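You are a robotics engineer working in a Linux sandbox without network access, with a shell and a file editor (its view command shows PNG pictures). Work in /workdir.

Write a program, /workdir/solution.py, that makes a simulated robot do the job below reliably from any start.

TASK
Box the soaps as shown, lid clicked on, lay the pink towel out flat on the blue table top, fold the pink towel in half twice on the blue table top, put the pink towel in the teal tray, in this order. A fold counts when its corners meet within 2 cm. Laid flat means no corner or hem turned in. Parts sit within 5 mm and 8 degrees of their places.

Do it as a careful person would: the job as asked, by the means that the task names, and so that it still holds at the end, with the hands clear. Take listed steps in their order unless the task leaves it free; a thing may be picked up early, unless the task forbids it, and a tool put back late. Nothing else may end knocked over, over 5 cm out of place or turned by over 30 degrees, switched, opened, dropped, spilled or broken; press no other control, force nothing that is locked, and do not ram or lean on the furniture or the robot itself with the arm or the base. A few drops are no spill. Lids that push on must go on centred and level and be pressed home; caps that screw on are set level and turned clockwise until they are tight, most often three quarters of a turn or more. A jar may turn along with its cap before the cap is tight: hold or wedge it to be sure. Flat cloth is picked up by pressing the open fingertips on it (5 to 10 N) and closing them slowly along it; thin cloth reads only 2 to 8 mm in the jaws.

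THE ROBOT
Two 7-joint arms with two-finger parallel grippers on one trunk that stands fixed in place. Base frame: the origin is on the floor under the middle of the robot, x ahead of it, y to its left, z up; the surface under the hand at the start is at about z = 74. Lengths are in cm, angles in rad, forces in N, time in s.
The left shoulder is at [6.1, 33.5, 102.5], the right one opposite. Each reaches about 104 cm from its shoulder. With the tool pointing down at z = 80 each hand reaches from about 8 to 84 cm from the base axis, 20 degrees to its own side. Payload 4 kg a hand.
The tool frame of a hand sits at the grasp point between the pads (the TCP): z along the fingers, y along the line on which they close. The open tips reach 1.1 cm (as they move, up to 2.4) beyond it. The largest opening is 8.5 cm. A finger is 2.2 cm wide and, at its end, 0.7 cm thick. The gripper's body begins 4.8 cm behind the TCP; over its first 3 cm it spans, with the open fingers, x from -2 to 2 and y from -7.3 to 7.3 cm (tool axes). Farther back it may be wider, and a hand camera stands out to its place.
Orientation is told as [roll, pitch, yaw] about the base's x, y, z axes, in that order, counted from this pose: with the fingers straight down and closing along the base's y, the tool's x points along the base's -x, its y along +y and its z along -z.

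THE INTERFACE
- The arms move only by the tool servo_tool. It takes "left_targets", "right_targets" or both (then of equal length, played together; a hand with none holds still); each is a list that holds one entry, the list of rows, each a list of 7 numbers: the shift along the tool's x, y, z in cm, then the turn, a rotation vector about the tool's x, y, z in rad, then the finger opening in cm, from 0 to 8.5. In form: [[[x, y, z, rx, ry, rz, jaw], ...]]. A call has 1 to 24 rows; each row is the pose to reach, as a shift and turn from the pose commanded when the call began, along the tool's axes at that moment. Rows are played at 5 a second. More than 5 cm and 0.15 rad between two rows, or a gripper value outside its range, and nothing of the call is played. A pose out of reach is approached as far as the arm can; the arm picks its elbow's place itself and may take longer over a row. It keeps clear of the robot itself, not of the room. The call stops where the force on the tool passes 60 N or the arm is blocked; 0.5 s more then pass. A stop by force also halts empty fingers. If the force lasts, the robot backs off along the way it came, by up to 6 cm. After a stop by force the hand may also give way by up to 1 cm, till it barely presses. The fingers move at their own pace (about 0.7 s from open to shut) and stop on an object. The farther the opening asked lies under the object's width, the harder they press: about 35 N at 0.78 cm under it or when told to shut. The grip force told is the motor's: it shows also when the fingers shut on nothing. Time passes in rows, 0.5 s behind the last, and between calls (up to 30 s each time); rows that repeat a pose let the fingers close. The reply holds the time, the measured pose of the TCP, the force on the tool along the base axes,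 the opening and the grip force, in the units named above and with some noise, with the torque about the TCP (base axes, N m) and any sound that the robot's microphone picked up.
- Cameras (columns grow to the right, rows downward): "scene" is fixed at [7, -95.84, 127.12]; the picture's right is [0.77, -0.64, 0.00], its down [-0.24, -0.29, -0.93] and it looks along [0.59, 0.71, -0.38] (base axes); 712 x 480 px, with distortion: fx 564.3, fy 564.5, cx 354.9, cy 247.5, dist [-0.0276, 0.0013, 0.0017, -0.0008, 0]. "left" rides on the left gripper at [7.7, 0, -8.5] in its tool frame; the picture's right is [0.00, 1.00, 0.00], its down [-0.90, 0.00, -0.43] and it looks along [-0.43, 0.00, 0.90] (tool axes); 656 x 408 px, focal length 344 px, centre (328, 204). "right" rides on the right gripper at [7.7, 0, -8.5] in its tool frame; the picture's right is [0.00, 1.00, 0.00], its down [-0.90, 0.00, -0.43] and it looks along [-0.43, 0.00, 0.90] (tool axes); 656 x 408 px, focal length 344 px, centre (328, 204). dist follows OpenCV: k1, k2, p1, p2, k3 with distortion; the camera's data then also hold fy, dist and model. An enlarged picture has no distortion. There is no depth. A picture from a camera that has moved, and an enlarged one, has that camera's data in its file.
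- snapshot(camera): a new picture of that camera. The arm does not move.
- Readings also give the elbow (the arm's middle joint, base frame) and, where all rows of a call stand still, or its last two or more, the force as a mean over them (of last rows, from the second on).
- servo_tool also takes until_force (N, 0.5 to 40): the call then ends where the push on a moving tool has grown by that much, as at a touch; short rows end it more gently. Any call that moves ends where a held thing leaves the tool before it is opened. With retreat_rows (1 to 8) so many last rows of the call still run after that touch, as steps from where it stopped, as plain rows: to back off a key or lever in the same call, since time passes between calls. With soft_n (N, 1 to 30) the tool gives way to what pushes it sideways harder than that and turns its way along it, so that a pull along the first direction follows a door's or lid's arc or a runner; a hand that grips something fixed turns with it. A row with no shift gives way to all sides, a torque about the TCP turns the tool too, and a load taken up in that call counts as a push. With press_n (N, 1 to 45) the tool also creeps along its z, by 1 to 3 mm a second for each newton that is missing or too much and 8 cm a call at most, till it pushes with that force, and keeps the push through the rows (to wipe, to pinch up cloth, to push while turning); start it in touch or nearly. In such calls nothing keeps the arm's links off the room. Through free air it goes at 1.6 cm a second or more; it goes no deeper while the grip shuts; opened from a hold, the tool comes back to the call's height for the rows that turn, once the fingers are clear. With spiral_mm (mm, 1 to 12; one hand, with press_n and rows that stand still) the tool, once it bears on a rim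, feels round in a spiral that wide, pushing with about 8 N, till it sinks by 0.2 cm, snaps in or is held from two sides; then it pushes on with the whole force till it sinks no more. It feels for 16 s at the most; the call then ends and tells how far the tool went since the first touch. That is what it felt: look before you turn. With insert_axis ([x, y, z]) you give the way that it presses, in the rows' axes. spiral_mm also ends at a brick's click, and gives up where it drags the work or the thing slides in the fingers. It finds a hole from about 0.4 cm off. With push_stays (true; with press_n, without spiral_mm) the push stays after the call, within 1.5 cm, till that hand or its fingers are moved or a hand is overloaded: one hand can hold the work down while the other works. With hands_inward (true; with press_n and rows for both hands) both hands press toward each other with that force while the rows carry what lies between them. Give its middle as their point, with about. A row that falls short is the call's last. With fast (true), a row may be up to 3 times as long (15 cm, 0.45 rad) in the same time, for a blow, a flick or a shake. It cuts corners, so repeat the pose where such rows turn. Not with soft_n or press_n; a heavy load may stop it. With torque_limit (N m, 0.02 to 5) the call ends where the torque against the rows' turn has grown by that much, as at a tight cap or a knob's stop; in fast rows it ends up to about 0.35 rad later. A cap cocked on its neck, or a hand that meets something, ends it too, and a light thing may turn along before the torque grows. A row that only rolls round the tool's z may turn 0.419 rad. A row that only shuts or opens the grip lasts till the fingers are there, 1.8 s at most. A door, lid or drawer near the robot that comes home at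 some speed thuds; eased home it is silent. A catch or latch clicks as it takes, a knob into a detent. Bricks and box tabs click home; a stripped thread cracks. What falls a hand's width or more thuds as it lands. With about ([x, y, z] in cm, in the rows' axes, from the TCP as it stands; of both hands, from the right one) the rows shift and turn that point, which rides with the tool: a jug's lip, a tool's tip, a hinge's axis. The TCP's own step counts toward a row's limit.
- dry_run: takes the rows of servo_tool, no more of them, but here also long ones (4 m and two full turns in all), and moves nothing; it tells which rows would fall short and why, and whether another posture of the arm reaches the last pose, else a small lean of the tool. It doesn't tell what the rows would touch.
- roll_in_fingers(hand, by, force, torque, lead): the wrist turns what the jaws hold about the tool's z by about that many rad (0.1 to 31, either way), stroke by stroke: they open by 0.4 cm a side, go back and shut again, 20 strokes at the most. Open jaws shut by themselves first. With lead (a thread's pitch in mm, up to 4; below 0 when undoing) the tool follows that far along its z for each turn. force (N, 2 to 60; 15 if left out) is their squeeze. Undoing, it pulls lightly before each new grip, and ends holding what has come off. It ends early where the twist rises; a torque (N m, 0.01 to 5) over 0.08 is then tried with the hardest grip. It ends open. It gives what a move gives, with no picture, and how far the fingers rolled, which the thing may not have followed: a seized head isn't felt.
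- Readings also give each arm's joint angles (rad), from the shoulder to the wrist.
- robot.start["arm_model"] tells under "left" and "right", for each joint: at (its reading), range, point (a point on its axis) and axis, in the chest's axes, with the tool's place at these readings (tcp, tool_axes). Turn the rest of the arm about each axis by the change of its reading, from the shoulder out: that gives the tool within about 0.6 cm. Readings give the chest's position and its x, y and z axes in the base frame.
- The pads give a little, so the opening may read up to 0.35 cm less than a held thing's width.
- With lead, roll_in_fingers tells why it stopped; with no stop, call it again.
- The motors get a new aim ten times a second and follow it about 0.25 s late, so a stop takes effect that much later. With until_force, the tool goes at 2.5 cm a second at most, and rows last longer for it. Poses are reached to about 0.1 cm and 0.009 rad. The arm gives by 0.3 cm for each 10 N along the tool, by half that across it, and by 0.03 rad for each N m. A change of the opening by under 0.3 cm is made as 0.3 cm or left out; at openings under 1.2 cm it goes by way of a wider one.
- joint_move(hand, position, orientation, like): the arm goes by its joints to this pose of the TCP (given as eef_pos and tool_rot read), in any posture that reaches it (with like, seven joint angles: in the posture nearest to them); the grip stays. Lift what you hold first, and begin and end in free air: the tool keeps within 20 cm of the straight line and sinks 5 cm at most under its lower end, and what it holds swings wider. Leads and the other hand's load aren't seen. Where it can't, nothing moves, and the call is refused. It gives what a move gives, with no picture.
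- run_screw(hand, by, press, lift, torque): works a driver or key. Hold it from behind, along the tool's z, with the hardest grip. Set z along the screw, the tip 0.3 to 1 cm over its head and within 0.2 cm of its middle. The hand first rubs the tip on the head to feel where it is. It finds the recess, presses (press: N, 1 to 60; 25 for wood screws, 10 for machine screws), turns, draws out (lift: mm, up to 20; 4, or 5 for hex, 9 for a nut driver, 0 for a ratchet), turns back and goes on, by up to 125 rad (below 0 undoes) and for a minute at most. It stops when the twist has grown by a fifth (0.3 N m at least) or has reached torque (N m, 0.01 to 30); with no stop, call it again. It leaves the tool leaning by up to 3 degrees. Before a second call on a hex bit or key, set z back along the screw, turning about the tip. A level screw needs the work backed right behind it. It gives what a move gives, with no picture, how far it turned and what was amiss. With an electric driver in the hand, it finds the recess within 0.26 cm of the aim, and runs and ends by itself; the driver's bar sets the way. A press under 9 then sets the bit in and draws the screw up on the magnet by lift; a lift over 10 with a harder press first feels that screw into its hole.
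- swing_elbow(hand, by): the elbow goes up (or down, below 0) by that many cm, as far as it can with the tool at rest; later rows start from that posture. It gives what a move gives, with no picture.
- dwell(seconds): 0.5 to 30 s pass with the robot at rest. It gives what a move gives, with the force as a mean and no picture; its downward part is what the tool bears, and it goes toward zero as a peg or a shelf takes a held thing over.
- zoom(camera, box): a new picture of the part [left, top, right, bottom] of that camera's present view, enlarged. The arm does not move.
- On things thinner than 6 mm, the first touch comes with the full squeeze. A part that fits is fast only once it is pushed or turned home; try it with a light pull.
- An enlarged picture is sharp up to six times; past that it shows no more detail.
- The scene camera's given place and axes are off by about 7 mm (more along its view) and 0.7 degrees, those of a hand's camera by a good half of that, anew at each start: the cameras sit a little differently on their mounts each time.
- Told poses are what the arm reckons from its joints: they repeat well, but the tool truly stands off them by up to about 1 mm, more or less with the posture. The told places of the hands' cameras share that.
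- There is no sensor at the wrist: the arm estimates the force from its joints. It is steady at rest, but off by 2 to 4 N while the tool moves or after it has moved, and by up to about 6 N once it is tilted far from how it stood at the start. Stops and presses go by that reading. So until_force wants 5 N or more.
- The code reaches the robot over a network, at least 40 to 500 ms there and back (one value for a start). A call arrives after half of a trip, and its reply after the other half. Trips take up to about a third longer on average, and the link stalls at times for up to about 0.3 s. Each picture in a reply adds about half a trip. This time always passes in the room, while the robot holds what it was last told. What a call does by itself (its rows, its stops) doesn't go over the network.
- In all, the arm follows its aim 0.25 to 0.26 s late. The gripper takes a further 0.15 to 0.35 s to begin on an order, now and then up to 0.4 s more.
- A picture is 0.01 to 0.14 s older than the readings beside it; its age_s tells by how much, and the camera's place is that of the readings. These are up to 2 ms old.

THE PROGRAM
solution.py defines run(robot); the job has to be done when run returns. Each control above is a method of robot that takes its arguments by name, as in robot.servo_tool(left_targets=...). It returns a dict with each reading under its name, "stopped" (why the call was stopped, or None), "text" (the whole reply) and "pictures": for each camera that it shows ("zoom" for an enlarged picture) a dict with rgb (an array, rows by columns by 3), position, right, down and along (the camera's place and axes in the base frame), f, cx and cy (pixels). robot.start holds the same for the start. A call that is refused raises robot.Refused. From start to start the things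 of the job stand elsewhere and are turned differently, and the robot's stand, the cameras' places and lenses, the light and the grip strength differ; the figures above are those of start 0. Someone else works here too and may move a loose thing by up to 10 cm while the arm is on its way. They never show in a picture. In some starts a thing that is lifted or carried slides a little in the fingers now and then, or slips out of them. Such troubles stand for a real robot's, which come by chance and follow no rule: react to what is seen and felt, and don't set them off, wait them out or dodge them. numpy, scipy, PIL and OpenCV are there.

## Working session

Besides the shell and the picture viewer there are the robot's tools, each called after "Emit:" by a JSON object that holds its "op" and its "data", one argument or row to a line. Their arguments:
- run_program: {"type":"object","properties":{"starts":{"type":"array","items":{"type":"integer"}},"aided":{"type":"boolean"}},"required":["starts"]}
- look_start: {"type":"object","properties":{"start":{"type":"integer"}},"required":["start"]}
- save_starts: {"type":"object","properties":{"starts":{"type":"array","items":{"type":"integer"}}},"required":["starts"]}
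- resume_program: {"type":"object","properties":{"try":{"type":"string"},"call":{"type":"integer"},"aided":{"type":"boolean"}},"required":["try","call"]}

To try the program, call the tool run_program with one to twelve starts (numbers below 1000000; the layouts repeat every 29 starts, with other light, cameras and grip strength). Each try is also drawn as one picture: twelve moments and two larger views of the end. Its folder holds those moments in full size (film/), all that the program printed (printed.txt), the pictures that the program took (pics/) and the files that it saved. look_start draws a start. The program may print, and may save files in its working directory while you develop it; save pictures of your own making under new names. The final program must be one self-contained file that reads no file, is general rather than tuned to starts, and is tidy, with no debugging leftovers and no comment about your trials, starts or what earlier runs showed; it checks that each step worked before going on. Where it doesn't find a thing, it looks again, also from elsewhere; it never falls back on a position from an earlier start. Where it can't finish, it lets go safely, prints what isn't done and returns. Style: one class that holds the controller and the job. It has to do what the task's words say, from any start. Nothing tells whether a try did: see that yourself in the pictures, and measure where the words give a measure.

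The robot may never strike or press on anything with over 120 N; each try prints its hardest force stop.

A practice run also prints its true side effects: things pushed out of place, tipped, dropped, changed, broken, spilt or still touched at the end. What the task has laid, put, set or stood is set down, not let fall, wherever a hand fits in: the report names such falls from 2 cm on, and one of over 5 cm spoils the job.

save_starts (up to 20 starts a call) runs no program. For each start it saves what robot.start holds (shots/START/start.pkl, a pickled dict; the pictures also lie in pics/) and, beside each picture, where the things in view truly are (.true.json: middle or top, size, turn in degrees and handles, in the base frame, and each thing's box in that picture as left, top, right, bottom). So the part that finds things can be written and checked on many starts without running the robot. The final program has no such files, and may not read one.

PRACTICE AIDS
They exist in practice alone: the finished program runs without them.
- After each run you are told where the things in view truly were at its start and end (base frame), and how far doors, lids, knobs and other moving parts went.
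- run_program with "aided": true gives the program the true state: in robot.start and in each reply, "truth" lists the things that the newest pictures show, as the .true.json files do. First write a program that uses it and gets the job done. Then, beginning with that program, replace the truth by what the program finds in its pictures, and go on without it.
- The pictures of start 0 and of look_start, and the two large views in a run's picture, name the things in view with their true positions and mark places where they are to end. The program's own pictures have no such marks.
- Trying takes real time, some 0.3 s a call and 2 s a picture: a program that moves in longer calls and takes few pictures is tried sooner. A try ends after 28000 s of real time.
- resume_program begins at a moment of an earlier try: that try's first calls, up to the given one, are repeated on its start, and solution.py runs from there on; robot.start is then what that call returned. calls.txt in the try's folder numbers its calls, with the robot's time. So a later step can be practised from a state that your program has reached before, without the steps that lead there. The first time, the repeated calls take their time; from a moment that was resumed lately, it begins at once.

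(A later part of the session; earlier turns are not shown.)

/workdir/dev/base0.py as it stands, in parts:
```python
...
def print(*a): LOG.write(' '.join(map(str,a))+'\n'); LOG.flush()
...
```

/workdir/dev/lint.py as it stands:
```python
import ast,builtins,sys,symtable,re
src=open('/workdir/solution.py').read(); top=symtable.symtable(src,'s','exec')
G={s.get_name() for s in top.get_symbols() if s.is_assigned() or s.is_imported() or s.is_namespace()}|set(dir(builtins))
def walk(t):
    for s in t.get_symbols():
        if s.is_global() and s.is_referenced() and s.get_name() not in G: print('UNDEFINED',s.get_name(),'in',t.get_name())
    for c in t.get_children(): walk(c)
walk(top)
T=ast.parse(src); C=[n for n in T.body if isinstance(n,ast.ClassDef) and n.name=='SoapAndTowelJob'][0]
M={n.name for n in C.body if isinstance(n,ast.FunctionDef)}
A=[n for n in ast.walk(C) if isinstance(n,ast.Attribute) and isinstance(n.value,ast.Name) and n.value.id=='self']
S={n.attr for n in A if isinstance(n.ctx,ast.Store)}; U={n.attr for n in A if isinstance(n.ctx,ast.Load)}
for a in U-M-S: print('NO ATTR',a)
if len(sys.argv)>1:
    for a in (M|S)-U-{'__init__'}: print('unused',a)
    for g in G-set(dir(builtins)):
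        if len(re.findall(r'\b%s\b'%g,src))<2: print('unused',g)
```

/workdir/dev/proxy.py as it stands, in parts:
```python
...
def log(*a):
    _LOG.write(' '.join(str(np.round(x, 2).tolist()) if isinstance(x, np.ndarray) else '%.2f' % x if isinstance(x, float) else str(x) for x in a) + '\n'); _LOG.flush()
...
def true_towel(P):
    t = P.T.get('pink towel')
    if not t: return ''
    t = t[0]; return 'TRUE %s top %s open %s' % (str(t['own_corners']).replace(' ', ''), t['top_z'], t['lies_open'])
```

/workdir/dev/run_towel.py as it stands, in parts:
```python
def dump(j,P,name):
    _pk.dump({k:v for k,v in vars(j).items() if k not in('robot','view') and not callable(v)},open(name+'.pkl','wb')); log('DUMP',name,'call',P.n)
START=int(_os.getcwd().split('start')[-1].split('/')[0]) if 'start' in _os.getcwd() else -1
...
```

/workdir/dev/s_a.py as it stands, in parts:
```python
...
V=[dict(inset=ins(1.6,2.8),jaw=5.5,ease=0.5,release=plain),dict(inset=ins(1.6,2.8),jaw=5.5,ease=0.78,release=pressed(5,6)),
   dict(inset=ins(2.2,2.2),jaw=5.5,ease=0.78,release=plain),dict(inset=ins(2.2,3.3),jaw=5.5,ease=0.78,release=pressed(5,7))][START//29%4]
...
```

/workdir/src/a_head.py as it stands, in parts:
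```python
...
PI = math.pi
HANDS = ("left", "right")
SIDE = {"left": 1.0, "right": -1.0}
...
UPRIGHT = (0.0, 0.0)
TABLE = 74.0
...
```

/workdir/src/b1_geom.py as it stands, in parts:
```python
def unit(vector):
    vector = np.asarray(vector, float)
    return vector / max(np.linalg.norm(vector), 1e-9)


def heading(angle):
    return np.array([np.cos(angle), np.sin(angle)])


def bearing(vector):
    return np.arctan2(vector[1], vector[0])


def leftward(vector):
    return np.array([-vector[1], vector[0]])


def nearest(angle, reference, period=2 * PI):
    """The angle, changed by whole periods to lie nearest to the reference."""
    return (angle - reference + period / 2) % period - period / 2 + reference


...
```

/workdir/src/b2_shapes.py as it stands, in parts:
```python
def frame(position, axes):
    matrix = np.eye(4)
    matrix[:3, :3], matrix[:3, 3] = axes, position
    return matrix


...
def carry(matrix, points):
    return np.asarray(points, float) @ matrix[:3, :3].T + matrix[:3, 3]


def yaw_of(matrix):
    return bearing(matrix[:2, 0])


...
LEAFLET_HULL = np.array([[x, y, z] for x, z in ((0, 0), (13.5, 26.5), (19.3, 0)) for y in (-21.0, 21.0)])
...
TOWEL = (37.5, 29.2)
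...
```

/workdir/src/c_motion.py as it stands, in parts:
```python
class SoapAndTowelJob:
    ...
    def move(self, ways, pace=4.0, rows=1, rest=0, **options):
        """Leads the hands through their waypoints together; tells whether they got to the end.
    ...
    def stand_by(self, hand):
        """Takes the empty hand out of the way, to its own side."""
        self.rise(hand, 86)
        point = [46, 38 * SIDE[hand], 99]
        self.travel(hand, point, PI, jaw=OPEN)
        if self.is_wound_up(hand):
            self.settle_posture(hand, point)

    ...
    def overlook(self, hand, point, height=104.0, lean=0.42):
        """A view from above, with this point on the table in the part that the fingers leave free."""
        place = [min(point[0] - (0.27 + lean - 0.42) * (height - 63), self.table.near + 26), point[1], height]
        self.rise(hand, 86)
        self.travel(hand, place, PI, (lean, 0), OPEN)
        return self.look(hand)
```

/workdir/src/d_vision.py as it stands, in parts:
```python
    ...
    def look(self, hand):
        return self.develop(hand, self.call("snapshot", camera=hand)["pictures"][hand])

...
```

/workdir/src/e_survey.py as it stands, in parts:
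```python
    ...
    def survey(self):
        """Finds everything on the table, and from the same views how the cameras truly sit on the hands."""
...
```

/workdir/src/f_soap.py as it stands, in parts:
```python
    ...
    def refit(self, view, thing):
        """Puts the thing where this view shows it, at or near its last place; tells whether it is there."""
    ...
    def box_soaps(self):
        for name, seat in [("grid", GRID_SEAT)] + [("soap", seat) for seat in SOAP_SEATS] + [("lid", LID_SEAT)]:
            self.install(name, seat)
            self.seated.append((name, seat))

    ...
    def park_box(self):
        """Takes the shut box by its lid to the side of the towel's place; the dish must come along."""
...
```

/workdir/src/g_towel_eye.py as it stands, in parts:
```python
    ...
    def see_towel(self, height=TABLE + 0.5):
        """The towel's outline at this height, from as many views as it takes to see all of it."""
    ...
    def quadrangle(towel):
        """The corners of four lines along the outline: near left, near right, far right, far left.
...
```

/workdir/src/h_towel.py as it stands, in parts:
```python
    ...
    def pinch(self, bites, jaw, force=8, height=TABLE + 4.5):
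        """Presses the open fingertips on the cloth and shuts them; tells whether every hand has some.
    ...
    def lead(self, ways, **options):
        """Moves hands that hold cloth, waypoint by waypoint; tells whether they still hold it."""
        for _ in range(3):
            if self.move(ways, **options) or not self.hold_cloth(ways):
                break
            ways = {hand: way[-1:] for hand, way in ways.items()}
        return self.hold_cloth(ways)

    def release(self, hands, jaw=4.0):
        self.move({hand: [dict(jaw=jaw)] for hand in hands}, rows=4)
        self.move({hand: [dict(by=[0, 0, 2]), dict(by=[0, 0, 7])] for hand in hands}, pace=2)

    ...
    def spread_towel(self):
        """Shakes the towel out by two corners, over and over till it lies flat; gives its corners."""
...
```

```bash
cd /workdir && cat src/g_towel_eye.py src/h_towel.py; cat mk.sh dev/run_towel.py dev/s_spread.py dev/s_a.py dev/proxy.py dev/run_soap.py
```

```text
    # ------------------------------------------------------------------ seeing the towel

    def see_towel(self, height=TABLE + 0.5):
        """The towel's outline at this height, from as many views as it takes to see all of it."""
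        cells = self.cells((self.table.near - 4, -60), (self.table.near + 52, self.table.left), height)
        search = [(self.table.near + 18, y) for y in (0, 25, -18)]
        views, target = [], self.cloth.mean(axis=0) if len(self.cloth) else search[0]
        for _ in range(5):
            views.append(self.overlook("left", (target[0], max(target[1], -15)), 111))
            towel = self.trace_towel(views, cells)
            if towel is not None and towel.unseen is None:
                break
            target = search[len(views) % 3] if towel is None else towel.unseen
        if towel is None:
            raise RuntimeError("the towel is not to be seen")
        self.cloth = towel.area
        return towel

    def trace_towel(self, views, cells):
        """The outline (anticlockwise, CELL apart), how sharply it turns, and where stripes end on it."""
        pink = ndimage.binary_opening(self.vote(views, ["pink"], cells) > 0)
        mask = cv2.morphologyEx(pink.astype(np.uint8), cv2.MORPH_CLOSE, np.ones((9, 9))) > 0
        mask = ndimage.binary_fill_holes(largest(mask & (self.vote(views, ["blue", "teal"], cells) <= 0)))
        if mask.sum() * CELL ** 2 < 60:
            return None
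        cut = ndimage.binary_dilation(mask, iterations=2) & (self.vote(views, [], cells) == 0)
        border = max(cv2.findContours(mask.astype(np.uint8), cv2.RETR_EXTERNAL, cv2.CHAIN_APPROX_NONE)[0], key=len)
        border = ndimage.gaussian_filter1d(cells[border[::-1, 0, 1], border[::-1, 0, 0], :2], 1.0, axis=0, mode="wrap")
        border = border if cv2.contourArea(border.astype(np.float32), True) > 0 else border[::-1]
        run = np.r_[0, np.cumsum(np.linalg.norm(np.diff(border, axis=0), axis=1))]
        outline = np.stack([np.interp(np.arange(0, run[-1], CELL), run, part) for part in border.T], axis=1)
        before, after = outline - np.roll(outline, 9, axis=0), np.roll(outline, -9, axis=0) - outline
        bend = nearest(bearing(after.T) - bearing(before.T), 0)
        inward = heading(bearing(before.T) + (bend + PI) / 2).T
        outline -= inward * CELL / 2
        probes = np.pad(outline[:, None] + inward[:, None] * np.array([[0.7], [1.1], [1.5]]), ((0, 0), (0, 0), (0, 1)),
                        constant_values=cells[0, 0, 2])
        redness = np.max([np.where(self.sample(view.hidden, pixels, 1.0) < 0.5,
                                   self.sample(np.log(view.rgb[..., 0] / view.rgb[..., 1]), pixels), -1)
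                          for view in views for pixels in [self.project(view, probes)]], axis=0).mean(axis=1)
        pale, count = ndimage.label(ndimage.uniform_filter1d(redness, 3) < 0.6 * np.median(redness))
        return Record(outline=outline, bend=bend, inward=inward, area=cells[::4, ::4][mask[::4, ::4], :2],
                      stripes=[int(np.flatnonzero(pale == k + 1).mean()) for k in range(count)],
                      unseen=cells[cut, :2].mean(axis=0) if cut.sum() > 4 else None, views=views)

    @staticmethod
    def long_hems(towel):
        """Pairs of outline points half a long hem either side of a stripe's end, the likeliest corners first."""
        pairs, count = [], len(towel.outline)
        walk = np.arange(int(0.3 * TOWEL[0] / CELL), int(0.62 * TOWEL[0] / CELL))
        for stripe in towel.stripes:
            ends, score = [], 0.0
            for way in (-1, 1):
                places = (stripe + way * walk) % count
                passed = np.maximum.accumulate(np.maximum(np.roll(towel.bend, way * 12)[places] - 0.9, 0))
                worth = np.minimum(towel.bend[places], 1.6) - ((walk * CELL - 0.48 * TOWEL[0]) / 3.5) ** 2 - 0.5 * passed
                near = abs(walk - walk[worth.argmax()]) <= 4
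                ends.append(places[near][towel.bend[places[near]].argmax()])
                score += worth.max()
            pairs.append(Record(ends=ends, score=score))
        return sorted(pairs, key=lambda pair: -pair.score)

    @staticmethod
    def quadrangle(towel):
        """The corners of four lines along the outline: near left, near right, far right, far left.

        Also, how far each corner is from the cloth, and how far the outline strays from the lines.
        """
        corners = cv2.boxPoints(cv2.minAreaRect(towel.outline.astype(np.float32))).astype(float)
        corners = corners[np.argsort((bearing((corners - corners.mean(axis=0)).T) - PI / 2) % (2 * PI))]
        lines, stray = [], 0.0
        for start, end in zip(corners, np.roll(corners, -1, axis=0)):
            length, offsets = np.linalg.norm(end - start), towel.outline - start
            along, inside = offsets @ unit(end - start), offsets @ leftward(unit(end - start))
            points = towel.outline[(along > 2) & (along < length - 2) & (towel.inward @ leftward(unit(end - start)) > 0.6)
                                   & (inside < 6)]
            line = cv2.fitLine(np.float32(points if len(points) > 8 else [start, end]), cv2.DIST_L1, 0, 0.01, 0.01)
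            line = line[:, 0].astype(float)
            normal = leftward(line[:2])
            lines.append((normal, normal @ line[2:]))
            stray = max([stray, *abs(points @ normal - lines[-1][1])])
        corners = np.array([np.linalg.lstsq([lines[k - 1][0], lines[k][0]], [lines[k - 1][1], lines[k][1]], rcond=None)[0]
                            for k in range(4)])
        gaps = np.linalg.norm(towel.outline - corners[:, None], axis=2)
        return Record(corners=corners, tips=towel.outline[gaps.argmin(axis=1)], gaps=gaps.min(axis=1), stray=stray,
                      sides=np.linalg.norm(np.roll(corners, -1, axis=0) - corners, axis=1))

    # ------------------------------------------------------------------ handling cloth

    def pinch(self, bites, jaw, force=8, height=TABLE + 4.5):
        """Presses the open fingertips on the cloth and shuts them; tells whether every hand has some.

        A bite has the hand's yaw and lean, and where the TCP is with the fingers open and with them shut.
        """
        for hand, bite in bites.items():
            self.rise(hand, 86)
            self.travel(hand, [*bite.open, 86], bite.yaw, bite.lean, jaw)
        self.move({hand: [dict(at=[*bite.open, height])] for hand, bite in bites.items()}, pace=1.5, until_force=12)
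        self.move({hand: [{}] for hand in bites}, rows=12, press_n=force)
        for rows in (14, 5, 5):
            if self.move({hand: [dict(at=[*bite.shut, self.position(hand)[2] + 0.1], jaw=0)] for hand, bite in bites.items()},
                         rows=rows, rest=2, press_n=force):
                break
        self.move({hand: [dict(by=[0, 0, 1.5])] for hand in bites}, rows=2, rest=1)
        if self.hold_cloth(bites):
            return True
        self.release(bites)
        return False

    def hold_cloth(self, hands):
        return all(self.width(hand) > 0.12 for hand in hands)

    def lead(self, ways, **options):
        """Moves hands that hold cloth, waypoint by waypoint; tells whether they still hold it."""
        for _ in range(3):
            if self.move(ways, **options) or not self.hold_cloth(ways):
                break
            ways = {hand: way[-1:] for hand, way in ways.items()}
        return self.hold_cloth(ways)

    def release(self, hands, jaw=4.0):
        self.move({hand: [dict(jaw=jaw)] for hand in hands}, rows=4)
        self.move({hand: [dict(by=[0, 0, 2]), dict(by=[0, 0, 7])] for hand in hands}, pace=2)

    def corner_bite(self, hand, towel, end, facing):
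        """A bite across a corner. The hand is later to turn the corner's middle line to this bearing."""
        point, inward = towel.outline[end], towel.inward[end]
        swing = nearest(bearing(inward) - facing, 0)
        easy = self.easy_yaw(hand, point)
        flip = min((0, PI), key=lambda flip: max(abs(nearest(facing + flip, easy) + swing - easy), 2.2))
        middle = point + V['inset'](towel, end) * inward
        return Record(open=middle, shut=middle, yaw=facing + flip + swing, lean=self.lean_to_reach(hand, [*middle, 86]),
                      flip=flip)

    # ------------------------------------------------------------------ laying the towel out

    def spread_towel(self):
        """Shakes the towel out by two corners, over and over till it lies flat; gives its corners."""
        for _ in range(10):
            towel = self.see_towel()
            shape = self.quadrangle(towel)
            if self.is_flat(shape):
                return shape.corners
            ends = self.long_hems(towel)[0].ends
            ends = sorted(ends, key=lambda end: -towel.outline[end, 1])
            bites = {hand: self.corner_bite(hand, towel, end, -SIDE[hand] * PI / 2)
                     for hand, end in zip(HANDS, ends)}
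            if self.pinch(bites, V['jaw'], 7, TABLE + 5.5):
                self.lay_out(bites)
            self.stand_by("right")
        raise RuntimeError("the towel does not lie flat")

    def is_flat(self, shape):
        return (abs(shape.sides - np.tile(TOWEL, 2)).max() < 1.2 and shape.gaps.max() < 1.3 and shape.stray < 1.0)

    def lay_out(self, bites):
        """Hangs the stretched towel over the table's edge and draws it up onto the top."""
        def both(*stations):
            return {hand: [dict(at=[self.table.near + x, self.lane + SIDE[hand] * half, z], lean=(lean, 0),
                                yaw=bite.flip - SIDE[hand] * (PI / 2 + ease)) for x, z, lean, ease in stations]
                    for hand, bite in bites.items()}

        half = min(np.linalg.norm(self.position("left") - self.position("right")), 30) / 2
        half = max(half, 13)
        self.lead({hand: [dict(by=[0, 0, 12], lean=self.lean_to_reach(hand, self.position(hand) + [0, 0, 12]))] for hand in HANDS})
        self.lead(both((16, 111, 0.2, 0)))
        slack = None
        while half < 23.5 and self.hold_cloth(HANDS):
            half += 0.7
            self.lead(both((16, 111, 0.2, 0)), rest=2)
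            pull = (self.reading["right_force"][1] - self.reading["left_force"][1]) / 2
            slack = pull if slack is None else min(slack, pull)
            if pull > min(slack + 2.5, 5):
                break
        half -= 0.3
        self.lead(both((-2, 110, 0, 0)), pace=2.5)
        self.lead(both((-2, 92, 0, 0), (5, 86, 0, 0), (15, 80, 0, 0), (24, 78, 0, 0.3), (28.5, 77.2, 0, V['ease'])), pace=2.5)
        V['release'](self)
#!/bin/bash
# mk.sh [dev files...]   (no args: final plain build)
cd /workdir
if [ -z "$1" ]; then cat src/*.py > solution.py; else cat src/*.py dev/proxy.py "$@" > solution.py; fi
python3 dev/lint.py && wc -l solution.py
def dump(j,P,name):
    _pk.dump({k:v for k,v in vars(j).items() if k not in('robot','view') and not callable(v)},open(name+'.pkl','wb')); log('DUMP',name,'call',P.n)
START=int(_os.getcwd().split('start')[-1].split('/')[0]) if 'start' in _os.getcwd() else -1
def resume(j,P):
    import glob
    runs,name=open('/workdir/tmp/resume.txt').read().split()
    f=[g for r in runs.split(',') for g in glob.glob('/workdir/runs/%s_start%d/%s.pkl'%(r,START,name))][0]
    vars(j).update(_pk.load(open(f,'rb'))); P.R.update({k:v for k,v in j.reading.items() if k not in('pictures','truth','text','arm_model')}); log('resumed',f); return name
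def run(robot):
    import traceback
    t0=_time.time(); P=Proxy(robot)
    robot.start.setdefault('chest position',[0,0,102.48]); j=SoapAndTowelJob(P)
    def hands(): return ' '.join('%s %s w%.2f F%s'%(h[0],np.round(j.pose(h)[:4],1).tolist(),j.width(h),j.reading[h+'_force']) for h in HANDS).replace(', ',',')
    def after(n):
        if n=='see_towel': return '\n      '+true_towel(P)
        if n in('pinch','lead','release'): return hands()
    trace(j,P,'settle_posture install slide look_round park_box see_towel quadrangle pinch lay_out lead spread_towel'.split(),after)
    try:
        stage=resume(j,P) if robot.start.get('t',1)>0 else None
        STAGES(j,P,stage)
    except Exception: log(traceback.format_exc()); print(traceback.format_exc()[-200:])
    log('END',P.t,_time.time()-t0)
def STAGES(j,P,stage):
    if stage is None:
        j.survey(); j.stand_by('right'); j.box_soaps(); j.park_box(); dump(j,P,'boxed')
    n=[0]; f=j.see_towel
    def g(*a):
        n[0]+=1
        r=f(*a)
        if n[0]>2: raise RuntimeError('enough')
        return r
    j.see_towel=g
    j.spread_towel(); dump(j,P,'flat')
def plain(j): j.release(HANDS)
def pressed(f,w):
    def g(j):
        j.move({h:[{}] for h in HANDS},rows=5,press_n=f)
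        j.move({h:[dict(jaw=w)] for h in HANDS},rows=12,press_n=f)
        j.move({h:[dict(by=[0,0,2]),dict(by=[0,0,7])] for h in HANDS},pace=2)
    return g
def ins(a,b): return lambda t,e: b if len(t.area)>600 else a
V=[dict(inset=ins(1.6,2.8),jaw=5.5,ease=0.5,release=plain),dict(inset=ins(1.6,2.8),jaw=5.5,ease=0.78,release=pressed(5,6)),
   dict(inset=ins(2.2,2.2),jaw=5.5,ease=0.78,release=plain),dict(inset=ins(2.2,3.3),jaw=5.5,ease=0.78,release=pressed(5,7))][START//29%4]
def STAGES(j,P,stage):
    j.survey(); j.stand_by('right'); j.lane=-3; dump(j,P,'boxed')
    n=[0]; f=j.see_towel
    def g(*a):
        n[0]+=1
        r=f(*a)
        if n[0]>2: j.quadrangle(r); raise SystemExit
        return r
    j.see_towel=g; j.is_flat=lambda s: False
    h=j.long_hems; j.long_hems=lambda t: sorted([p for p in h(t) if p.score>2] or h(t),key=lambda p:t.outline[p.ends,0].sum())
    try: j.spread_towel()
    except SystemExit: pass


# ---- dev proxy
import os as _os, pickle as _pk, time as _time
_LOG = open('log.txt', 'w')
def log(*a):
    _LOG.write(' '.join(str(np.round(x, 2).tolist()) if isinstance(x, np.ndarray) else '%.2f' % x if isinstance(x, float) else str(x) for x in a) + '\n'); _LOG.flush()
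class Proxy:
    def __init__(s, robot):
        s.r = robot; s.start = robot.start; s.Refused = robot.Refused; s.T = {}; s.shots = []; s.n = 0; s.R = {}; s.t = 0; s.see(robot.start)
    def see(s, r):
        seen = {}; s.R.update({k: v for k, v in r.items() if k not in ('pictures', 'truth', 'text', 'arm_model')})
        for t in r.get('truth', []): seen.setdefault(t['name'], []).append(t)
        s.T.update(seen); s.t = r.get('t', s.t)
        if r.get('pictures'):
            s.shots.append(dict(n=s.n, truth=r.get('truth'), cams=list(r['pictures']), reading=dict(s.R)))
            _pk.dump(s.shots, open('shots.pkl', 'wb'))
        x = {k[:44]: str(v)[:150] for k, v in r.items() if not any(w in k for w in ('eef_pos', 'tool_rot', '_force', '_torque', 'width', 'joint angles', 'elbow', 'chest', 'truth', 'pictures', 'text', 'mean force', 'arm_model', 'so far', 'allow a turn', 'taken')) and k != 't' and v is not None and 'as much as was asked' not in str(v)}
        if x: log('   ! #%d' % s.n, x)
        return r
    def __getattr__(s, name):
        def f(**kw):
            s.n += 1
            return s.see(getattr(s.r, name)(**kw))
        return f
def _fmt(a):
    if isinstance(a, Record) and hasattr(a, 'frame'):
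        f = a.frame; return '%s(%.2f,%.2f,%.2f y%.1f t%.0f m%.2f v%.2f)' % (a.kind, *f[:3, 3], math.degrees(yaw_of(f)), math.degrees(math.acos(min(1, f[2, 2]))), getattr(a, 'match', 0), getattr(a, 'visible', 0))
    if isinstance(a, Record) and hasattr(a, 'outline'): return 'towel'
    if isinstance(a, Record): return 'view' if hasattr(a, 'masks') else '{' + ' '.join('%s=%s' % (k, _fmt(v)) for k, v in vars(a).items()) + '}'
    if isinstance(a, np.ndarray): return '' if a.shape == (4, 4) else str(np.round(a, 1).tolist()) if a.size < 13 else 'arr'
    if isinstance(a, (list, tuple)): return '[' + ','.join(_fmt(x) for x in a[:6]) + ']'
    if isinstance(a, dict): return '{' + ' '.join('%s:%s' % (k, _fmt(v)) for k, v in a.items()) + '}'
    return '%.2f' % a if isinstance(a, float) else '' if callable(a) else str(a)
def trace(j, P, names, after=None):
    depth = [0]
    def wrap(n):
        f = getattr(j, n)
        def g(*a, **k):
            depth[0] += 1
            try: r = f(*a, **k)
            finally: depth[0] -= 1
            log('%s#%d %.0fs %s %s -> %s' % (' ' * depth[0], P.n, P.t, n, '' if n in ('lead','lay_out','pinch') else ' '.join(map(_fmt, a)), _fmt(r)), after(n) or '' if after else '')
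            return r
        setattr(j, n, g)
    for n in names:
        if hasattr(j, n): wrap(n)
def true_parts(P):
    return ' '.join('%s(%s,%s,%s y%.0f t%s)' % (n.split()[-1], *t['centre'][:2], t['foot_top_z'][0], t['yaw'], t['tilt']) for n in ('soap dish', 'drain grid', 'green soap', 'soap dish lid') for t in P.T.get(n, []))
def true_towel(P):
    t = P.T.get('pink towel')
    if not t: return ''
    t = t[0]; return 'TRUE %s top %s open %s' % (str(t['own_corners']).replace(' ', ''), t['top_z'], t['lies_open'])
def dump(j,P,name):
    _pk.dump({k:v for k,v in vars(j).items() if k not in('robot','view') and not callable(v)},open(name+'.pkl','wb')); log('DUMP',name,'call',P.n)
def run(robot):
    import traceback
    t0=_time.time(); P=Proxy(robot); j=SoapAndTowelJob(P)
    def after(n):
        if n in('sits','close_lid','park_box','seat_held'): return '\n      TRUE '+true_parts(P)
        if n in('inspect_held','pick') and j.held: return _fmt(j.held)+' grip %s seen %s w %s'%(np.round(j.grip[:3,3],2),np.round(j.grip_seen[:3,3],2),j.width('left'))
        if n in('settle_posture',): return np.round(j.reading['left_joint angles'],1).tolist()+np.round(j.reading['right_joint angles'],1).tolist()
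        if n in('lower_held',): return 'z %.2f F %s'%(j.position('left')[2],j.reading['left_force'])
    trace(j,P,'settle_posture survey install pick slide refit insert inspect_held lower_held seat_held sits close_lid look_round put_aside park_box'.split(),after)
    try:
        j.survey(); log(j.mount['left'],j.loose and _fmt(j.loose),j.lane,_fmt(j.table),j.leaflet[:2,3],yaw_of(j.leaflet)); j.stand_by('right'); j.box_soaps(); j.park_box()
        dump(j,P,'boxed')
        c=j.cloth.mean(0)
        j.overlook('left',c,100); log(true_towel(P)); j.overlook('left',c,92,0.75)
    except Exception: log(traceback.format_exc()); print(traceback.format_exc()[-200:])
    log('END',P.t,_time.time()-t0)
```

```bash
cd /workdir && cat dev/fn0.py dev/off.py dev/tv.py; cat dev/util.py
```

```text
def unit(v): v=np.array(v,float); return v/np.linalg.norm(v)
def pink(pic):
    a=pic['rgb'].astype(float); return (a[...,0]>1.15*a[...,1]+5)&(a[...,2]>0.95*a[...,1])
def project(pic,P):
    d=np.array(P,float)-pic['position']; z=d@pic['along']
    return np.stack([pic['cx']+pic['f']*(d@pic['right'])/z,pic['cy']+pic['f']*(d@pic['down'])/z],-1)
def inward(pic,c):
    m=pink(pic); a=np.linspace(0,2*PI,72,endpoint=False); v=np.zeros(2)
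    for r in (2,2.5,3):
        D=np.stack([np.cos(a),np.sin(a),0*a],1); uv=np.clip(project(pic,c+D*r).round().astype(int),0,[655,407])
        v+=D[m[uv[:,1],uv[:,0]],:2].sum(0)
    return unit(v)
def pinch(b,goals,w=4.,f=7,lift=3,lean=(0,0)):
    b.path({h:[dict(p=[*p,86],yaw=yaw,lean=lean,jaw=w),dict(p=[*p,78.])] for h,(p,yaw) in goals.items()})
    for h,(p,yaw) in goals.items():
        b.go(h,[*p,75],until_force=5)
        for k in range(3):
            if not b.go(h,jaw=0,minrows=6,hold=2,press_n=f)['stopped']: break
    b.path({h:[dict(p=b.pos(h)+[0,0,lift])] for h in goals})
    print('widths',[b.last[h+'_gripper_width'] for h in goals])
def two(b,L,R,**kw):
    b.path({'left':L,'right':R},**kw)
def overhead(b,c,tag=''):
    b.path({'left':[dict(p=b.pos('left')+[0,0,8]),dict(p=[50,35,100],yaw=PI,lean=(0,0),jaw=8.5)],'right':[dict(p=b.pos('right')+[0,0,8]),dict(p=[c[0]-11,c[1],106],yaw=PI,lean=(0.4,0),jaw=8.5)]})
    pic=b.snap('right'); return pic,b.towel(tag)

def ang(d): return math.atan2(d[1],d[0])
def spread(b,way):
    C=b.towel(); m=C.mean(0); x0=b.T['blue table top']['top'][0]-34
    pic,C=overhead(b,m-[1,0,0])
    G={}
    b.go('right',[50,-28,95],PI/2,(0,0))
    for h,c in(('left',C[3]),('right',C[2])):
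        d=inward(pic,c)
        G[h]=(c[:2]+d*1.5,ang(d))
    pinch(b,G,w=3.5)
    y=-4
    two(b,[dict(p=b.pos('left')+[0,0,10]),dict(p=[x0+16,y+15,111],yaw=-PI/2,lean=(.2,0))],[dict(p=b.pos('right')+[0,0,10]),dict(p=[x0+16,y-15,111],yaw=PI/2,lean=(.2,0))])
    for k in range(6):
        two(b,[dict(p=b.pos('left')+[0,.7,0])],[dict(p=b.pos('right')-[0,.7,0])],hold=2)
        F=(b.last['left_force'][1]-b.last['right_force'][1])/2
        if F<-2.5: break
    b.snap('scene'); b.towel('hang %.1f %.1f'%(b.pos('left')[1]-b.pos('right')[1],F))
    w=(b.pos('left')[1]-b.pos('right')[1])/2-0.2
    if way=='A':
        W=[(x0+37,110),(x0+37,109),(x0+28,103),(x0+16,90),(x0+8,80),(x0+3.5,76.9)]
        Y=[0,0,0,0.3,0.7,0.78]; N=[.45,.45,.3,.3,.2,0]
    else:
        W=[(x0-3,110),(x0-3,92),(x0+4,86),(x0+14,80),(x0+24,78),(x0+30,76.9)]
        Y=[0,0,0,0,-0.3,-0.5]; N=[0,0,0,0,0,0]
    two(b,[dict(p=[x,y+w,z],yaw=-PI/2+a,lean=(n,0)) for (x,z),a,n in zip(W,Y,N)],[dict(p=[x,y-w,z],yaw=PI/2-a,lean=(n,0)) for (x,z),a,n in zip(W,Y,N)],step=2.5)
    two(b,[dict(jaw=4)],[dict(jaw=4)],minrows=4)
    return overhead(b,[x0+17,y],'flat')
def arc(a,c,hgt,n=6,z1=77.3):
    out=[]
    for k in range(1,n+1):
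        t=PI*k/n; p=a+(c-a)*(1-math.cos(t))/2
        out.append([p[0],p[1],z1+hgt*math.sin(t)])
    return out
def nip(b,G,w=5.5,f=8,n=14,lean=None):
    # G: hand -> (anchor point of inner finger, inward unit, yaw)
    b.path({h:[dict(p=[*(A-u*w/2),84],yaw=yaw,lean=(0,0),jaw=w),dict(p=[*(A-u*w/2),78.])] for h,(A,u,yaw) in G.items()})
    b.path({h:[{}] for h in G},minrows=6,press_n=f)
    for h in G: b.show(h,'pressed')
    for j in range(3):
        r=b.path({h:[dict(p=[*(A-u*0.25),b.pos(h)[2]+0.1],jaw=0)] for h,(A,u,yaw) in G.items()},minrows=n if j==0 else 5,hold=2,press_n=f)
        if not r['stopped']: break
    for h in G: b.show(h,'shut')
def sortc(C):
    o=np.argsort(C[:,0]); return sorted(o[:2],key=lambda i:-C[i,1]),sorted(o[2:],key=lambda i:-C[i,1])
def fold1(b,C,d=4.5,side=1.6,hgt=9,z1=77.6):
    nearc,farc=sortc(C); G={};E={}
    for k,(h,s) in enumerate((('left',1),('right',-1))):
        u=unit((C[nearc[k]]-C[farc[k]])[:2]); v=np.array([-u[1],u[0]])*s
        G[h]=(C[farc[k]][:2]+u*d+v*side,u,ang(v)); E[h]=C[nearc[k]][:2]-u*d+v*side
    nip(b,G); b.snap('left'); b.snap('right'); b.towel('held')
    b.path({h:[dict(p=p) for p in arc(b.pos(h)[:2],E[h],hgt,z1=z1)] for h in G},step=2); b.snap('left'); b.snap('right'); b.towel('over')
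    b.path({h:[dict(jaw=5.)] for h in G},minrows=3)
    return overhead(b,C.mean(0)-[3,0,0],'fold1')
def nip2(b,G,w,ln,f=8,zt=78.):
    b.path({h:[dict(p=[*(A-u*w/2),86],yaw=yaw,lean=u*ln,jaw=w),dict(p=[*(A-u*w/2),zt])] for h,(A,u,yaw) in G.items()})
    b.path({h:[{}] for h in G},minrows=8,press_n=f)
    for h in G: b.show(h,'pressed')
    for j in range(3):
        r=b.path({h:[dict(p=[*(A-u*(0.3+2.2*ln)),b.pos(h)[2]+0.1],jaw=0)] for h,(A,u,yaw) in G.items()},minrows=14 if j==0 else 5,hold=2,press_n=f)
        if not r['stopped']: break
    for h in G: b.show(h,'shut')
import sys,glob,time,pickle,types,os,json; sys.path.insert(0,'/workdir/dev')
import os as _o; _o.path.exists("/workdir/tmp/m.png") and _o.remove("/workdir/tmp/m.png")
from util import load
_F=[f for f in sorted(glob.glob('/workdir/src/*.py'))]
exec(''.join(open(f).read() for f in _F))
def job():
    return SoapAndTowelJob(types.SimpleNamespace(start={'chest position':[0,0,102.48]}))
def runpics(D):
    S=pickle.load(open(D+'/shots.pkl','rb')); F=sorted(glob.glob(D+'/pics/*.png')); out=[]
    k=0
    for s in S:
        for c in sorted(s['cams']):
            f=F[k]; k+=1
            assert c in f,(c,f)
            out.append(Record(f=f,cam=c,truth=s['truth'],reading=s['reading'],n=s['n']))
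    return out
COL={'pink':(180,100,255),'blue':(160,80,30),'teal':(200,200,0),'green':(0,200,0),'yellow':(0,220,255),'white':(255,255,255)}
def labels(v):
    im=np.zeros(v.rgb.shape,np.uint8)
    for c,m in v.masks.items(): im[m]=COL[c]
    im[v.hidden]=im[v.hidden]//2+np.array([0,0,80],np.uint8); return im
def bgr(v): return np.clip(v.rgb[...,::-1]*100,0,255).astype(np.uint8).copy()
def mont(ims,cols,scale=1,out='/workdir/tmp/m.png'):
    h=max(i.shape[0] for i in ims); w=max(i.shape[1] for i in ims)
    ims=[cv2.copyMakeBorder(i,0,h-i.shape[0],0,w-i.shape[1],0) for i in ims]
    while len(ims)%cols: ims.append(ims[0]*0)
    m=np.vstack([np.hstack(ims[i:i+cols]) for i in range(0,len(ims),cols)])
    cv2.imwrite(out,cv2.resize(m,None,fx=scale,fy=scale,interpolation=cv2.INTER_AREA))
def dev(j,p):
    j.reading.update(p.reading); pic=load(p.f)
    if p.cam+'_eef_pos' not in p.reading:
        A=np.array([pic[k] for k in('right','down','along')]).T@np.array([[0,1,0],[-.904,0,-.427],[-.427,0,.904]])
        j.reading.update({p.cam+'_eef_pos':pic['position']-A@[7.7,0,-8.5],p.cam+'_tool_rot':Rotation.from_matrix(A@POINTING_DOWN).as_euler('xyz'),p.cam+'_gripper_width':8.5})
    return j.develop(p.cam,pic)
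NAME={'soap dish':'dish','soap dish lid':'lid','drain grid':'grid','green soap':'soap','teal tray':'tray'}
def truths(P):
    T={}
    for p in P:
        for t in p.truth or []:
            if t['name'] in NAME: T[(NAME[t['name']],tuple(t['centre']))]=t
    return [Record(kind=k,frame=lying(c,math.radians(t['yaw'])),true=np.array([c[0],c[1],math.radians(t['yaw'])])) for (k,c),t in T.items()]
def err(t): return np.round([*(t.frame[:2,3]-t.true[:2]),math.degrees(nearest(yaw_of(t.frame)-t.true[2],0,PI))],2).tolist()
def draw(j,v,things,im=None,s=1):
    im=bgr(v) if im is None else im
    im=cv2.resize(im,None,fx=s,fy=s,interpolation=cv2.INTER_CUBIC)
    for t in things:
        for pc in KINDS[t.kind].pieces:
            h=cv2.convexHull(((j.project(v,carry(t.frame,pc))+.5)*s-.5).astype(np.float32))
            cv2.polylines(im,[np.clip(h*16,-1e5,1e5).astype(np.int32)],True,(0,0,255),1,cv2.LINE_AA,4)
    c,_=cv2.findContours(cv2.resize(v.hidden,None,fx=s,fy=s),0,1); cv2.drawContours(im,c,-1,(0,255,0),1)
    return im
def restore(D,name='boxed'):
    P=runpics(D); j=job(); vars(j).update(pickle.load(open(D+'/'+name+'.pkl','rb'))); return j,P
def topview(j,v,c,z,R=22,s=10):
    x,y=np.meshgrid(np.arange(R,-R,-1/s),np.arange(R,-R,-1/s),indexing='ij')
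    im=np.clip(j.sample(v.rgb,j.project(v,np.stack([x+c[0],y+c[1],x*0+z],-1)))[...,::-1]*110,0,255).astype(np.uint8).copy()
    return im,lambda q:(int(round((R-(q[1]-c[1]))*s)),int(round((R-(q[0]-c[0]))*s)))
def show_towel(j,v,tw,C=None,z=75,R=22,s=10):
    im,px=topview(j,v,tw.area.mean(0),z,R,s)
    for q in tw.outline[::3]: cv2.circle(im,px(q),1,(255,255,0),-1)
    for k in tw.stripes: cv2.circle(im,px(tw.outline[k]),5,(255,0,0),2)
    H=j.long_hems(tw)
    for h in H[:1]:
        for k in h.ends: cv2.arrowedLine(im,px(tw.outline[k]),px(tw.outline[k]+3*tw.inward[k]),(0,0,255),2)
    cv2.putText(im,' '.join('%.1f'%h.score for h in H),(5,15),0,0.5,(255,255,255))
    for i,q in enumerate(C if C is not None else []): cv2.circle(im,px(q),3,(0,255,0),-1); cv2.putText(im,'%d'%i,px(q),0,0.45,(0,255,255))
    return im
exec(open('/workdir/dev/off.py').read())
# tv.py statefile runs... : top views of the towel in the overhead pictures
ims=[]; R=int(os.environ.get('R',24)); s=int(os.environ.get('S',9)); last=int(os.environ.get('N',99))
for D in [d for a in sys.argv[1:] for d in sorted(glob.glob('/workdir/runs/%s*'%a))]:
    st=D.split('_')[-1]; f=sorted(glob.glob('/workdir/runs/*_%s/boxed.pkl'%st),key=lambda f:(os.path.getsize(f)>0,f.startswith(D),f))[-1]
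    j=job(); vars(j).update(pickle.load(open(f,'rb'))); own=[]
    for p in runpics(D):
        t=[t for t in p.truth or [] if t['name']=='pink towel']
        if p.cam!='left' or p.n==0 or 'left_eef_pos' not in p.reading or p.reading['left_eef_pos'][2]<109: continue
        v=dev(j,p); cells=j.cells((j.table.near-4,-60),(j.table.near+52,j.table.left),74.5); tw=j.trace_towel([v],cells)
        if tw is None: continue
        im=show_towel(j,v,tw,t[0]['own_corners'] if t else None,74.5,R,s); cv2.putText(im,'%s #%d %s'%(D[-11:],p.n,t[0]['lies_open'] if t else ''),(5,35),0,0.5,(255,255,255)); own.append(im)
    ims+=own[-last:]
mont(ims,min(len(ims),int(os.environ.get('C',4))),1)
import json,cv2,numpy as np
def load(p):
    d=json.load(open(p.replace('.png','.json'))); d={k:(np.array(v) if isinstance(v,list) else v) for k,v in d.items()}
    d['rgb']=cv2.imread(p)[...,::-1].copy(); return d
def project(pic,P):
    d=np.array(P,float)-pic['position']; z=d@pic['along']
    return np.stack([pic['cx']+pic['f']*(d@pic['right'])/z,pic['cy']+pic['f']*(d@pic['down'])/z],-1)
def ortho(pic,x0,x1,y0,y1,z=74.6,s=10,marks=()):
    X,Y=np.meshgrid(np.arange(x1,x0,-1/s),np.arange(y1,y0,-1/s),indexing='ij')
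    uv=project(pic,np.stack([X,Y,0*X+z],-1)).astype(np.float32)
    im=cv2.remap(pic['rgb'],uv[...,0],uv[...,1],cv2.INTER_LINEAR)[...,::-1].copy()
    for x in range(int(x0)//5*5+5,int(x1),5): cv2.line(im,(0,int((x1-x)*s)),(8,int((x1-x)*s)),(0,255,255)); cv2.putText(im,str(x),(9,int((x1-x)*s)+4),0,.35,(0,255,255))
    for y in range(int(y0)//5*5+5,int(y1),5): cv2.line(im,(int((y1-y)*s),0),(int((y1-y)*s),8),(0,255,255)); cv2.putText(im,str(y),(int((y1-y)*s)-8,18),0,.35,(0,255,255))
    for m in marks: cv2.circle(im,(int((y1-m[1])*s),int((x1-m[0])*s)),3,(0,255,0),-1)
    return im
```

```bash
cd /workdir && python3 - <<'E'
s=open('src/h_towel.py').read()
s=s.replace("point + V['inset'](towel, end) * inward","point + 1.6 * inward")
s=s.replace("self.pinch(bites, V['jaw'], 7, TABLE + 5.5)","self.pinch(bites, 5.5, 7, TABLE + 5.5)")
s=s.replace("""(28.5, 77.2, 0, V['ease'])), pace=2.5)
        V['release'](self)
""","""(reach, 77.2, 0, PI / 4)), pace=2.5)
        self.move({hand: [{}] for hand in HANDS}, rows=5, press_n=5)
        self.move({hand: [dict(jaw=6)] for hand in HANDS}, rows=12, press_n=5)
        self.release(HANDS, 6)
""")
s=s.replace("""        half -= 0.3
""","""        half -= 0.3
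        reach = np.clip(self.leaflet_front() - self.table.near - 7, 28, 29.5)
""")
s=s.replace("""abs(shape.sides - np.tile(TOWEL, 2)).max() < 1.2 and shape.gaps.max() < 1.3 and shape.stray < 1.0""","""abs(shape.sides - np.tile(TOWEL, 2)).max() < 1.6 and shape.gaps.max() < 1.5 and shape.stray < 1.1""")
s+='''
    def leaflet_front(self):
        foot = carry(self.leaflet, np.linspace(*LEAFLET_HULL[:2], 15))
        return foot[abs(foot[:, 1] - self.lane) < TOWEL[0] / 2 + 4, 0].min(initial=200)
'''
open('src/h_towel.py','w').write(s)
open('src/i_fold.py','w').write('''
    # ------------------------------------------------------------------ folding

    def hem_bite(self, point, inward, yaw, jaw, depth, lean=0.0):
        """A bite on a hem: the inner finger stays at this depth while the outer one gathers the hem to it."""
        anchor = point + depth * inward
        return Record(open=anchor - inward * jaw / 2, shut=anchor - inward * (0.3 + 2.2 * lean), lean=inward * lean,
                      yaw=nearest(bearing(inward) + PI / 2, yaw, PI), inward=inward)

    def fold_over(self, bites, goals, rise, landing, stroke):
        """Carries the pinched hem over in an arc, lets it go there and strokes it out flat."""
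        angles = np.linspace(0, PI, 7)[1:]
        arcs = {hand: [dict(at=[*bite.shut + (goals[hand] - bite.shut) * (1 - math.cos(angle)) / 2,
                                landing + rise * math.sin(angle)], lean=UPRIGHT) for angle in angles]
                for hand, bite in bites.items()}
        if self.lead(arcs, pace=2):
            self.move({hand: [dict(jaw=3.5)] for hand in bites}, rows=4)
            self.move({hand: [dict(by=[0, 0, stroke]), dict(by=[*7 * bite.inward, 0])] for hand, bite in bites.items()}, pace=1.5)
        self.release(bites)

    def fold_forward(self, corners):
        """Lays the far hem on the near one."""
        along = unit(corners[1] - corners[0])
        bites, goals = {}, {}
        for hand, far, near in zip(HANDS, corners[[3, 2]], corners[:2]):
            inward = unit(near - far)
            aside = 1.5 * SIDE[hand] * leftward(inward)
            bites[hand] = self.hem_bite(far + aside, inward, -SIDE[hand] * PI / 2, 5.5, 4.5)
            goals[hand] = near + aside - 4.5 * inward + V['shear'] * along
        if self.pinch(bites, 5.5, 8, TABLE + 4):
            self.fold_over(bites, goals, 9, TABLE + 3.6, 0.6)
        self.stand_by("right")

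    def fold_sideways(self, corners):
        """Lays the left end on the right one."""
        start, end = corners[[0, 3]].mean(axis=0), corners[1:3].mean(axis=0)
        inward = unit(end - start)
        bites = {"left": self.hem_bite(start, inward, PI, 6, 4.5, 0.05)}
        if self.pinch(bites, 6, 8, TABLE + 4.6):
            self.fold_over(bites, {"left": end - V['short'] * inward}, 12, TABLE + 4.6, 0.8)

    def put_in_tray(self, corners):
        """Takes the folded towel by its open end, so that the corners stay together, and draws it into the tray."""
        start, end = corners[1:3].mean(axis=0), corners[[0, 3]].mean(axis=0)
        bites = {"right": self.hem_bite(start, unit(end - start), PI, 6, 3.5, 0.3)}
        self.stand_by("left")
        if not self.pinch(bites, 6, 10, TABLE + 5.6):
            return
        self.lead({"right": [dict(by=[*3 * bites["right"].inward, 8]), dict(by=[*4 * bites["right"].inward, 13], lean=UPRIGHT)]}, pace=2)
        for _ in range(3):
            middle, yaw = self.tray.frame[:2, 3], nearest(yaw_of(self.tray.frame), PI, PI)
            way = leftward(heading(yaw))
            self.lead({"right": [dict(at=[*middle - 9 * way, 99], yaw=yaw)]}, pace=2.5, rest=3)
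            view = self.look("right")
            view.hidden |= cv2.dilate(view.masks["pink"].astype(np.uint8), np.ones((7, 7)))
            if self.refit(view, self.tray) and np.linalg.norm(self.tray.frame[:2, 3] - middle) < 1:
                break
        self.lead({"right": [dict(at=[*middle + way * along, height])
                             for along, height in ((-9, 98), (-7, 92), (0, 85), (6, 79.3))]}, pace=2)
        self.release(bites, 5)
''')
open('dev/s_fold.py','w').write('''V=[dict(shear=0.9,short=5.85),dict(shear=0.0,short=5.4),dict(shear=0.9,short=5.85),dict(shear=0.0,short=5.4)][START//29%4]
def rel(P):
    C=np.array(P.T['pink towel'][0]['own_corners']); d=np.linalg.norm(C[:,None,:2]-C[:,:2],axis=2); return 'maxgap %.2f'%d.max()
def STAGES(j,P,stage):
    if stage is None:
        j.survey(); j.stand_by('right'); j.box_soaps(); j.park_box(); dump(j,P,'boxed')
    if stage in (None,'boxed'):
        j.corners=j.spread_towel(); dump(j,P,'flat')
    j.fold_forward(j.corners)
    c=j.quadrangle(j.see_towel(75.1)).corners; dump(j,P,'half')
    j.fold_sideways(c)
    c=j.quadrangle(j.see_towel(75.6)).corners; log(rel(P)); dump(j,P,'quarter')
    j.put_in_tray(c)
    j.overlook('right',j.tray.frame[:2,3],104); log(true_towel(P),rel(P)); print(rel(P)); log(P.T['pink towel'])
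''')
E
sed -i 's/park_box see_towel/park_box fold_forward fold_sideways put_in_tray see_towel/' dev/run_towel.py; ./mk.sh dev/run_towel.py dev/s_fold.py; cat tmp/resume.txt; grep -n "flat\|quadr" runs/024_start*/log.txt | cut -c1-250 | head
```

```text
1347 solution.py
023 boxed
```

Emit:
{"op": "resume_program", "data": {
  "try": "023_start2",
  "call": 134,
  "aided": true
}}

```text
start 2: the program ran to its end; ended at 526 s after 98 calls; force stops 0; side effects: none; picture: runs/027_start2/film.png
truly, at the start (base frame, cm): soap dish middle [45.6, 23.1, 75.1], turned 164.0 degrees; drain grid middle [48.5, 53.4, 75.4], turned 160.0 degrees; green soap middle [42.5, 37.0, 75.2], turned 148.0 degrees; green soap middle [72.8, 21.1, 75.2], turned -159.0 degrees; soap dish lid middle [64.9, 33.4, 75.4], turned 123.0 degrees; pink towel middle [56.8, 1.5, 76.0], its own corners [[64.8, 7.8, 75.7], [63.7, -6.0, 74.3], [64.3, -11.9, 74.3], [49.7, 12.5, 75.6]], 33% lying open; blue table top top [64.2, 2.0, 74.0], turned -90.0 degrees; towel tray top [51.9, -36.7, 74.4], turned -105.0 degrees; leaflet middle [81.7, -10.1, 87.3], turned -83.0 degrees; teal tray middle [51.9, -36.7, 75.7], turned -105.0 degrees
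truly, at the end (base frame, cm): soap dish middle [46.3, 34.7, 75.1], turned 180.0 degrees; soap dish lid middle [46.3, 34.7, 76.6], turned 180.0 degrees; pink towel middle [53.6, -36.5, 75.7], its own corners [[59.7, -43.6, 76.7], [60.9, -42.2, 74.7], [61.4, -46.2, 74.7], [59.6, -47.3, 74.9]], 29% lying open; blue table top top [64.2, 2.0, 74.0], turned -90.0 degrees; towel tray top [51.9, -36.7, 74.4], turned -105.0 degrees; teal tray middle [51.9, -36.7, 75.7], turned -105.0 degrees
maxgap 5.26
```

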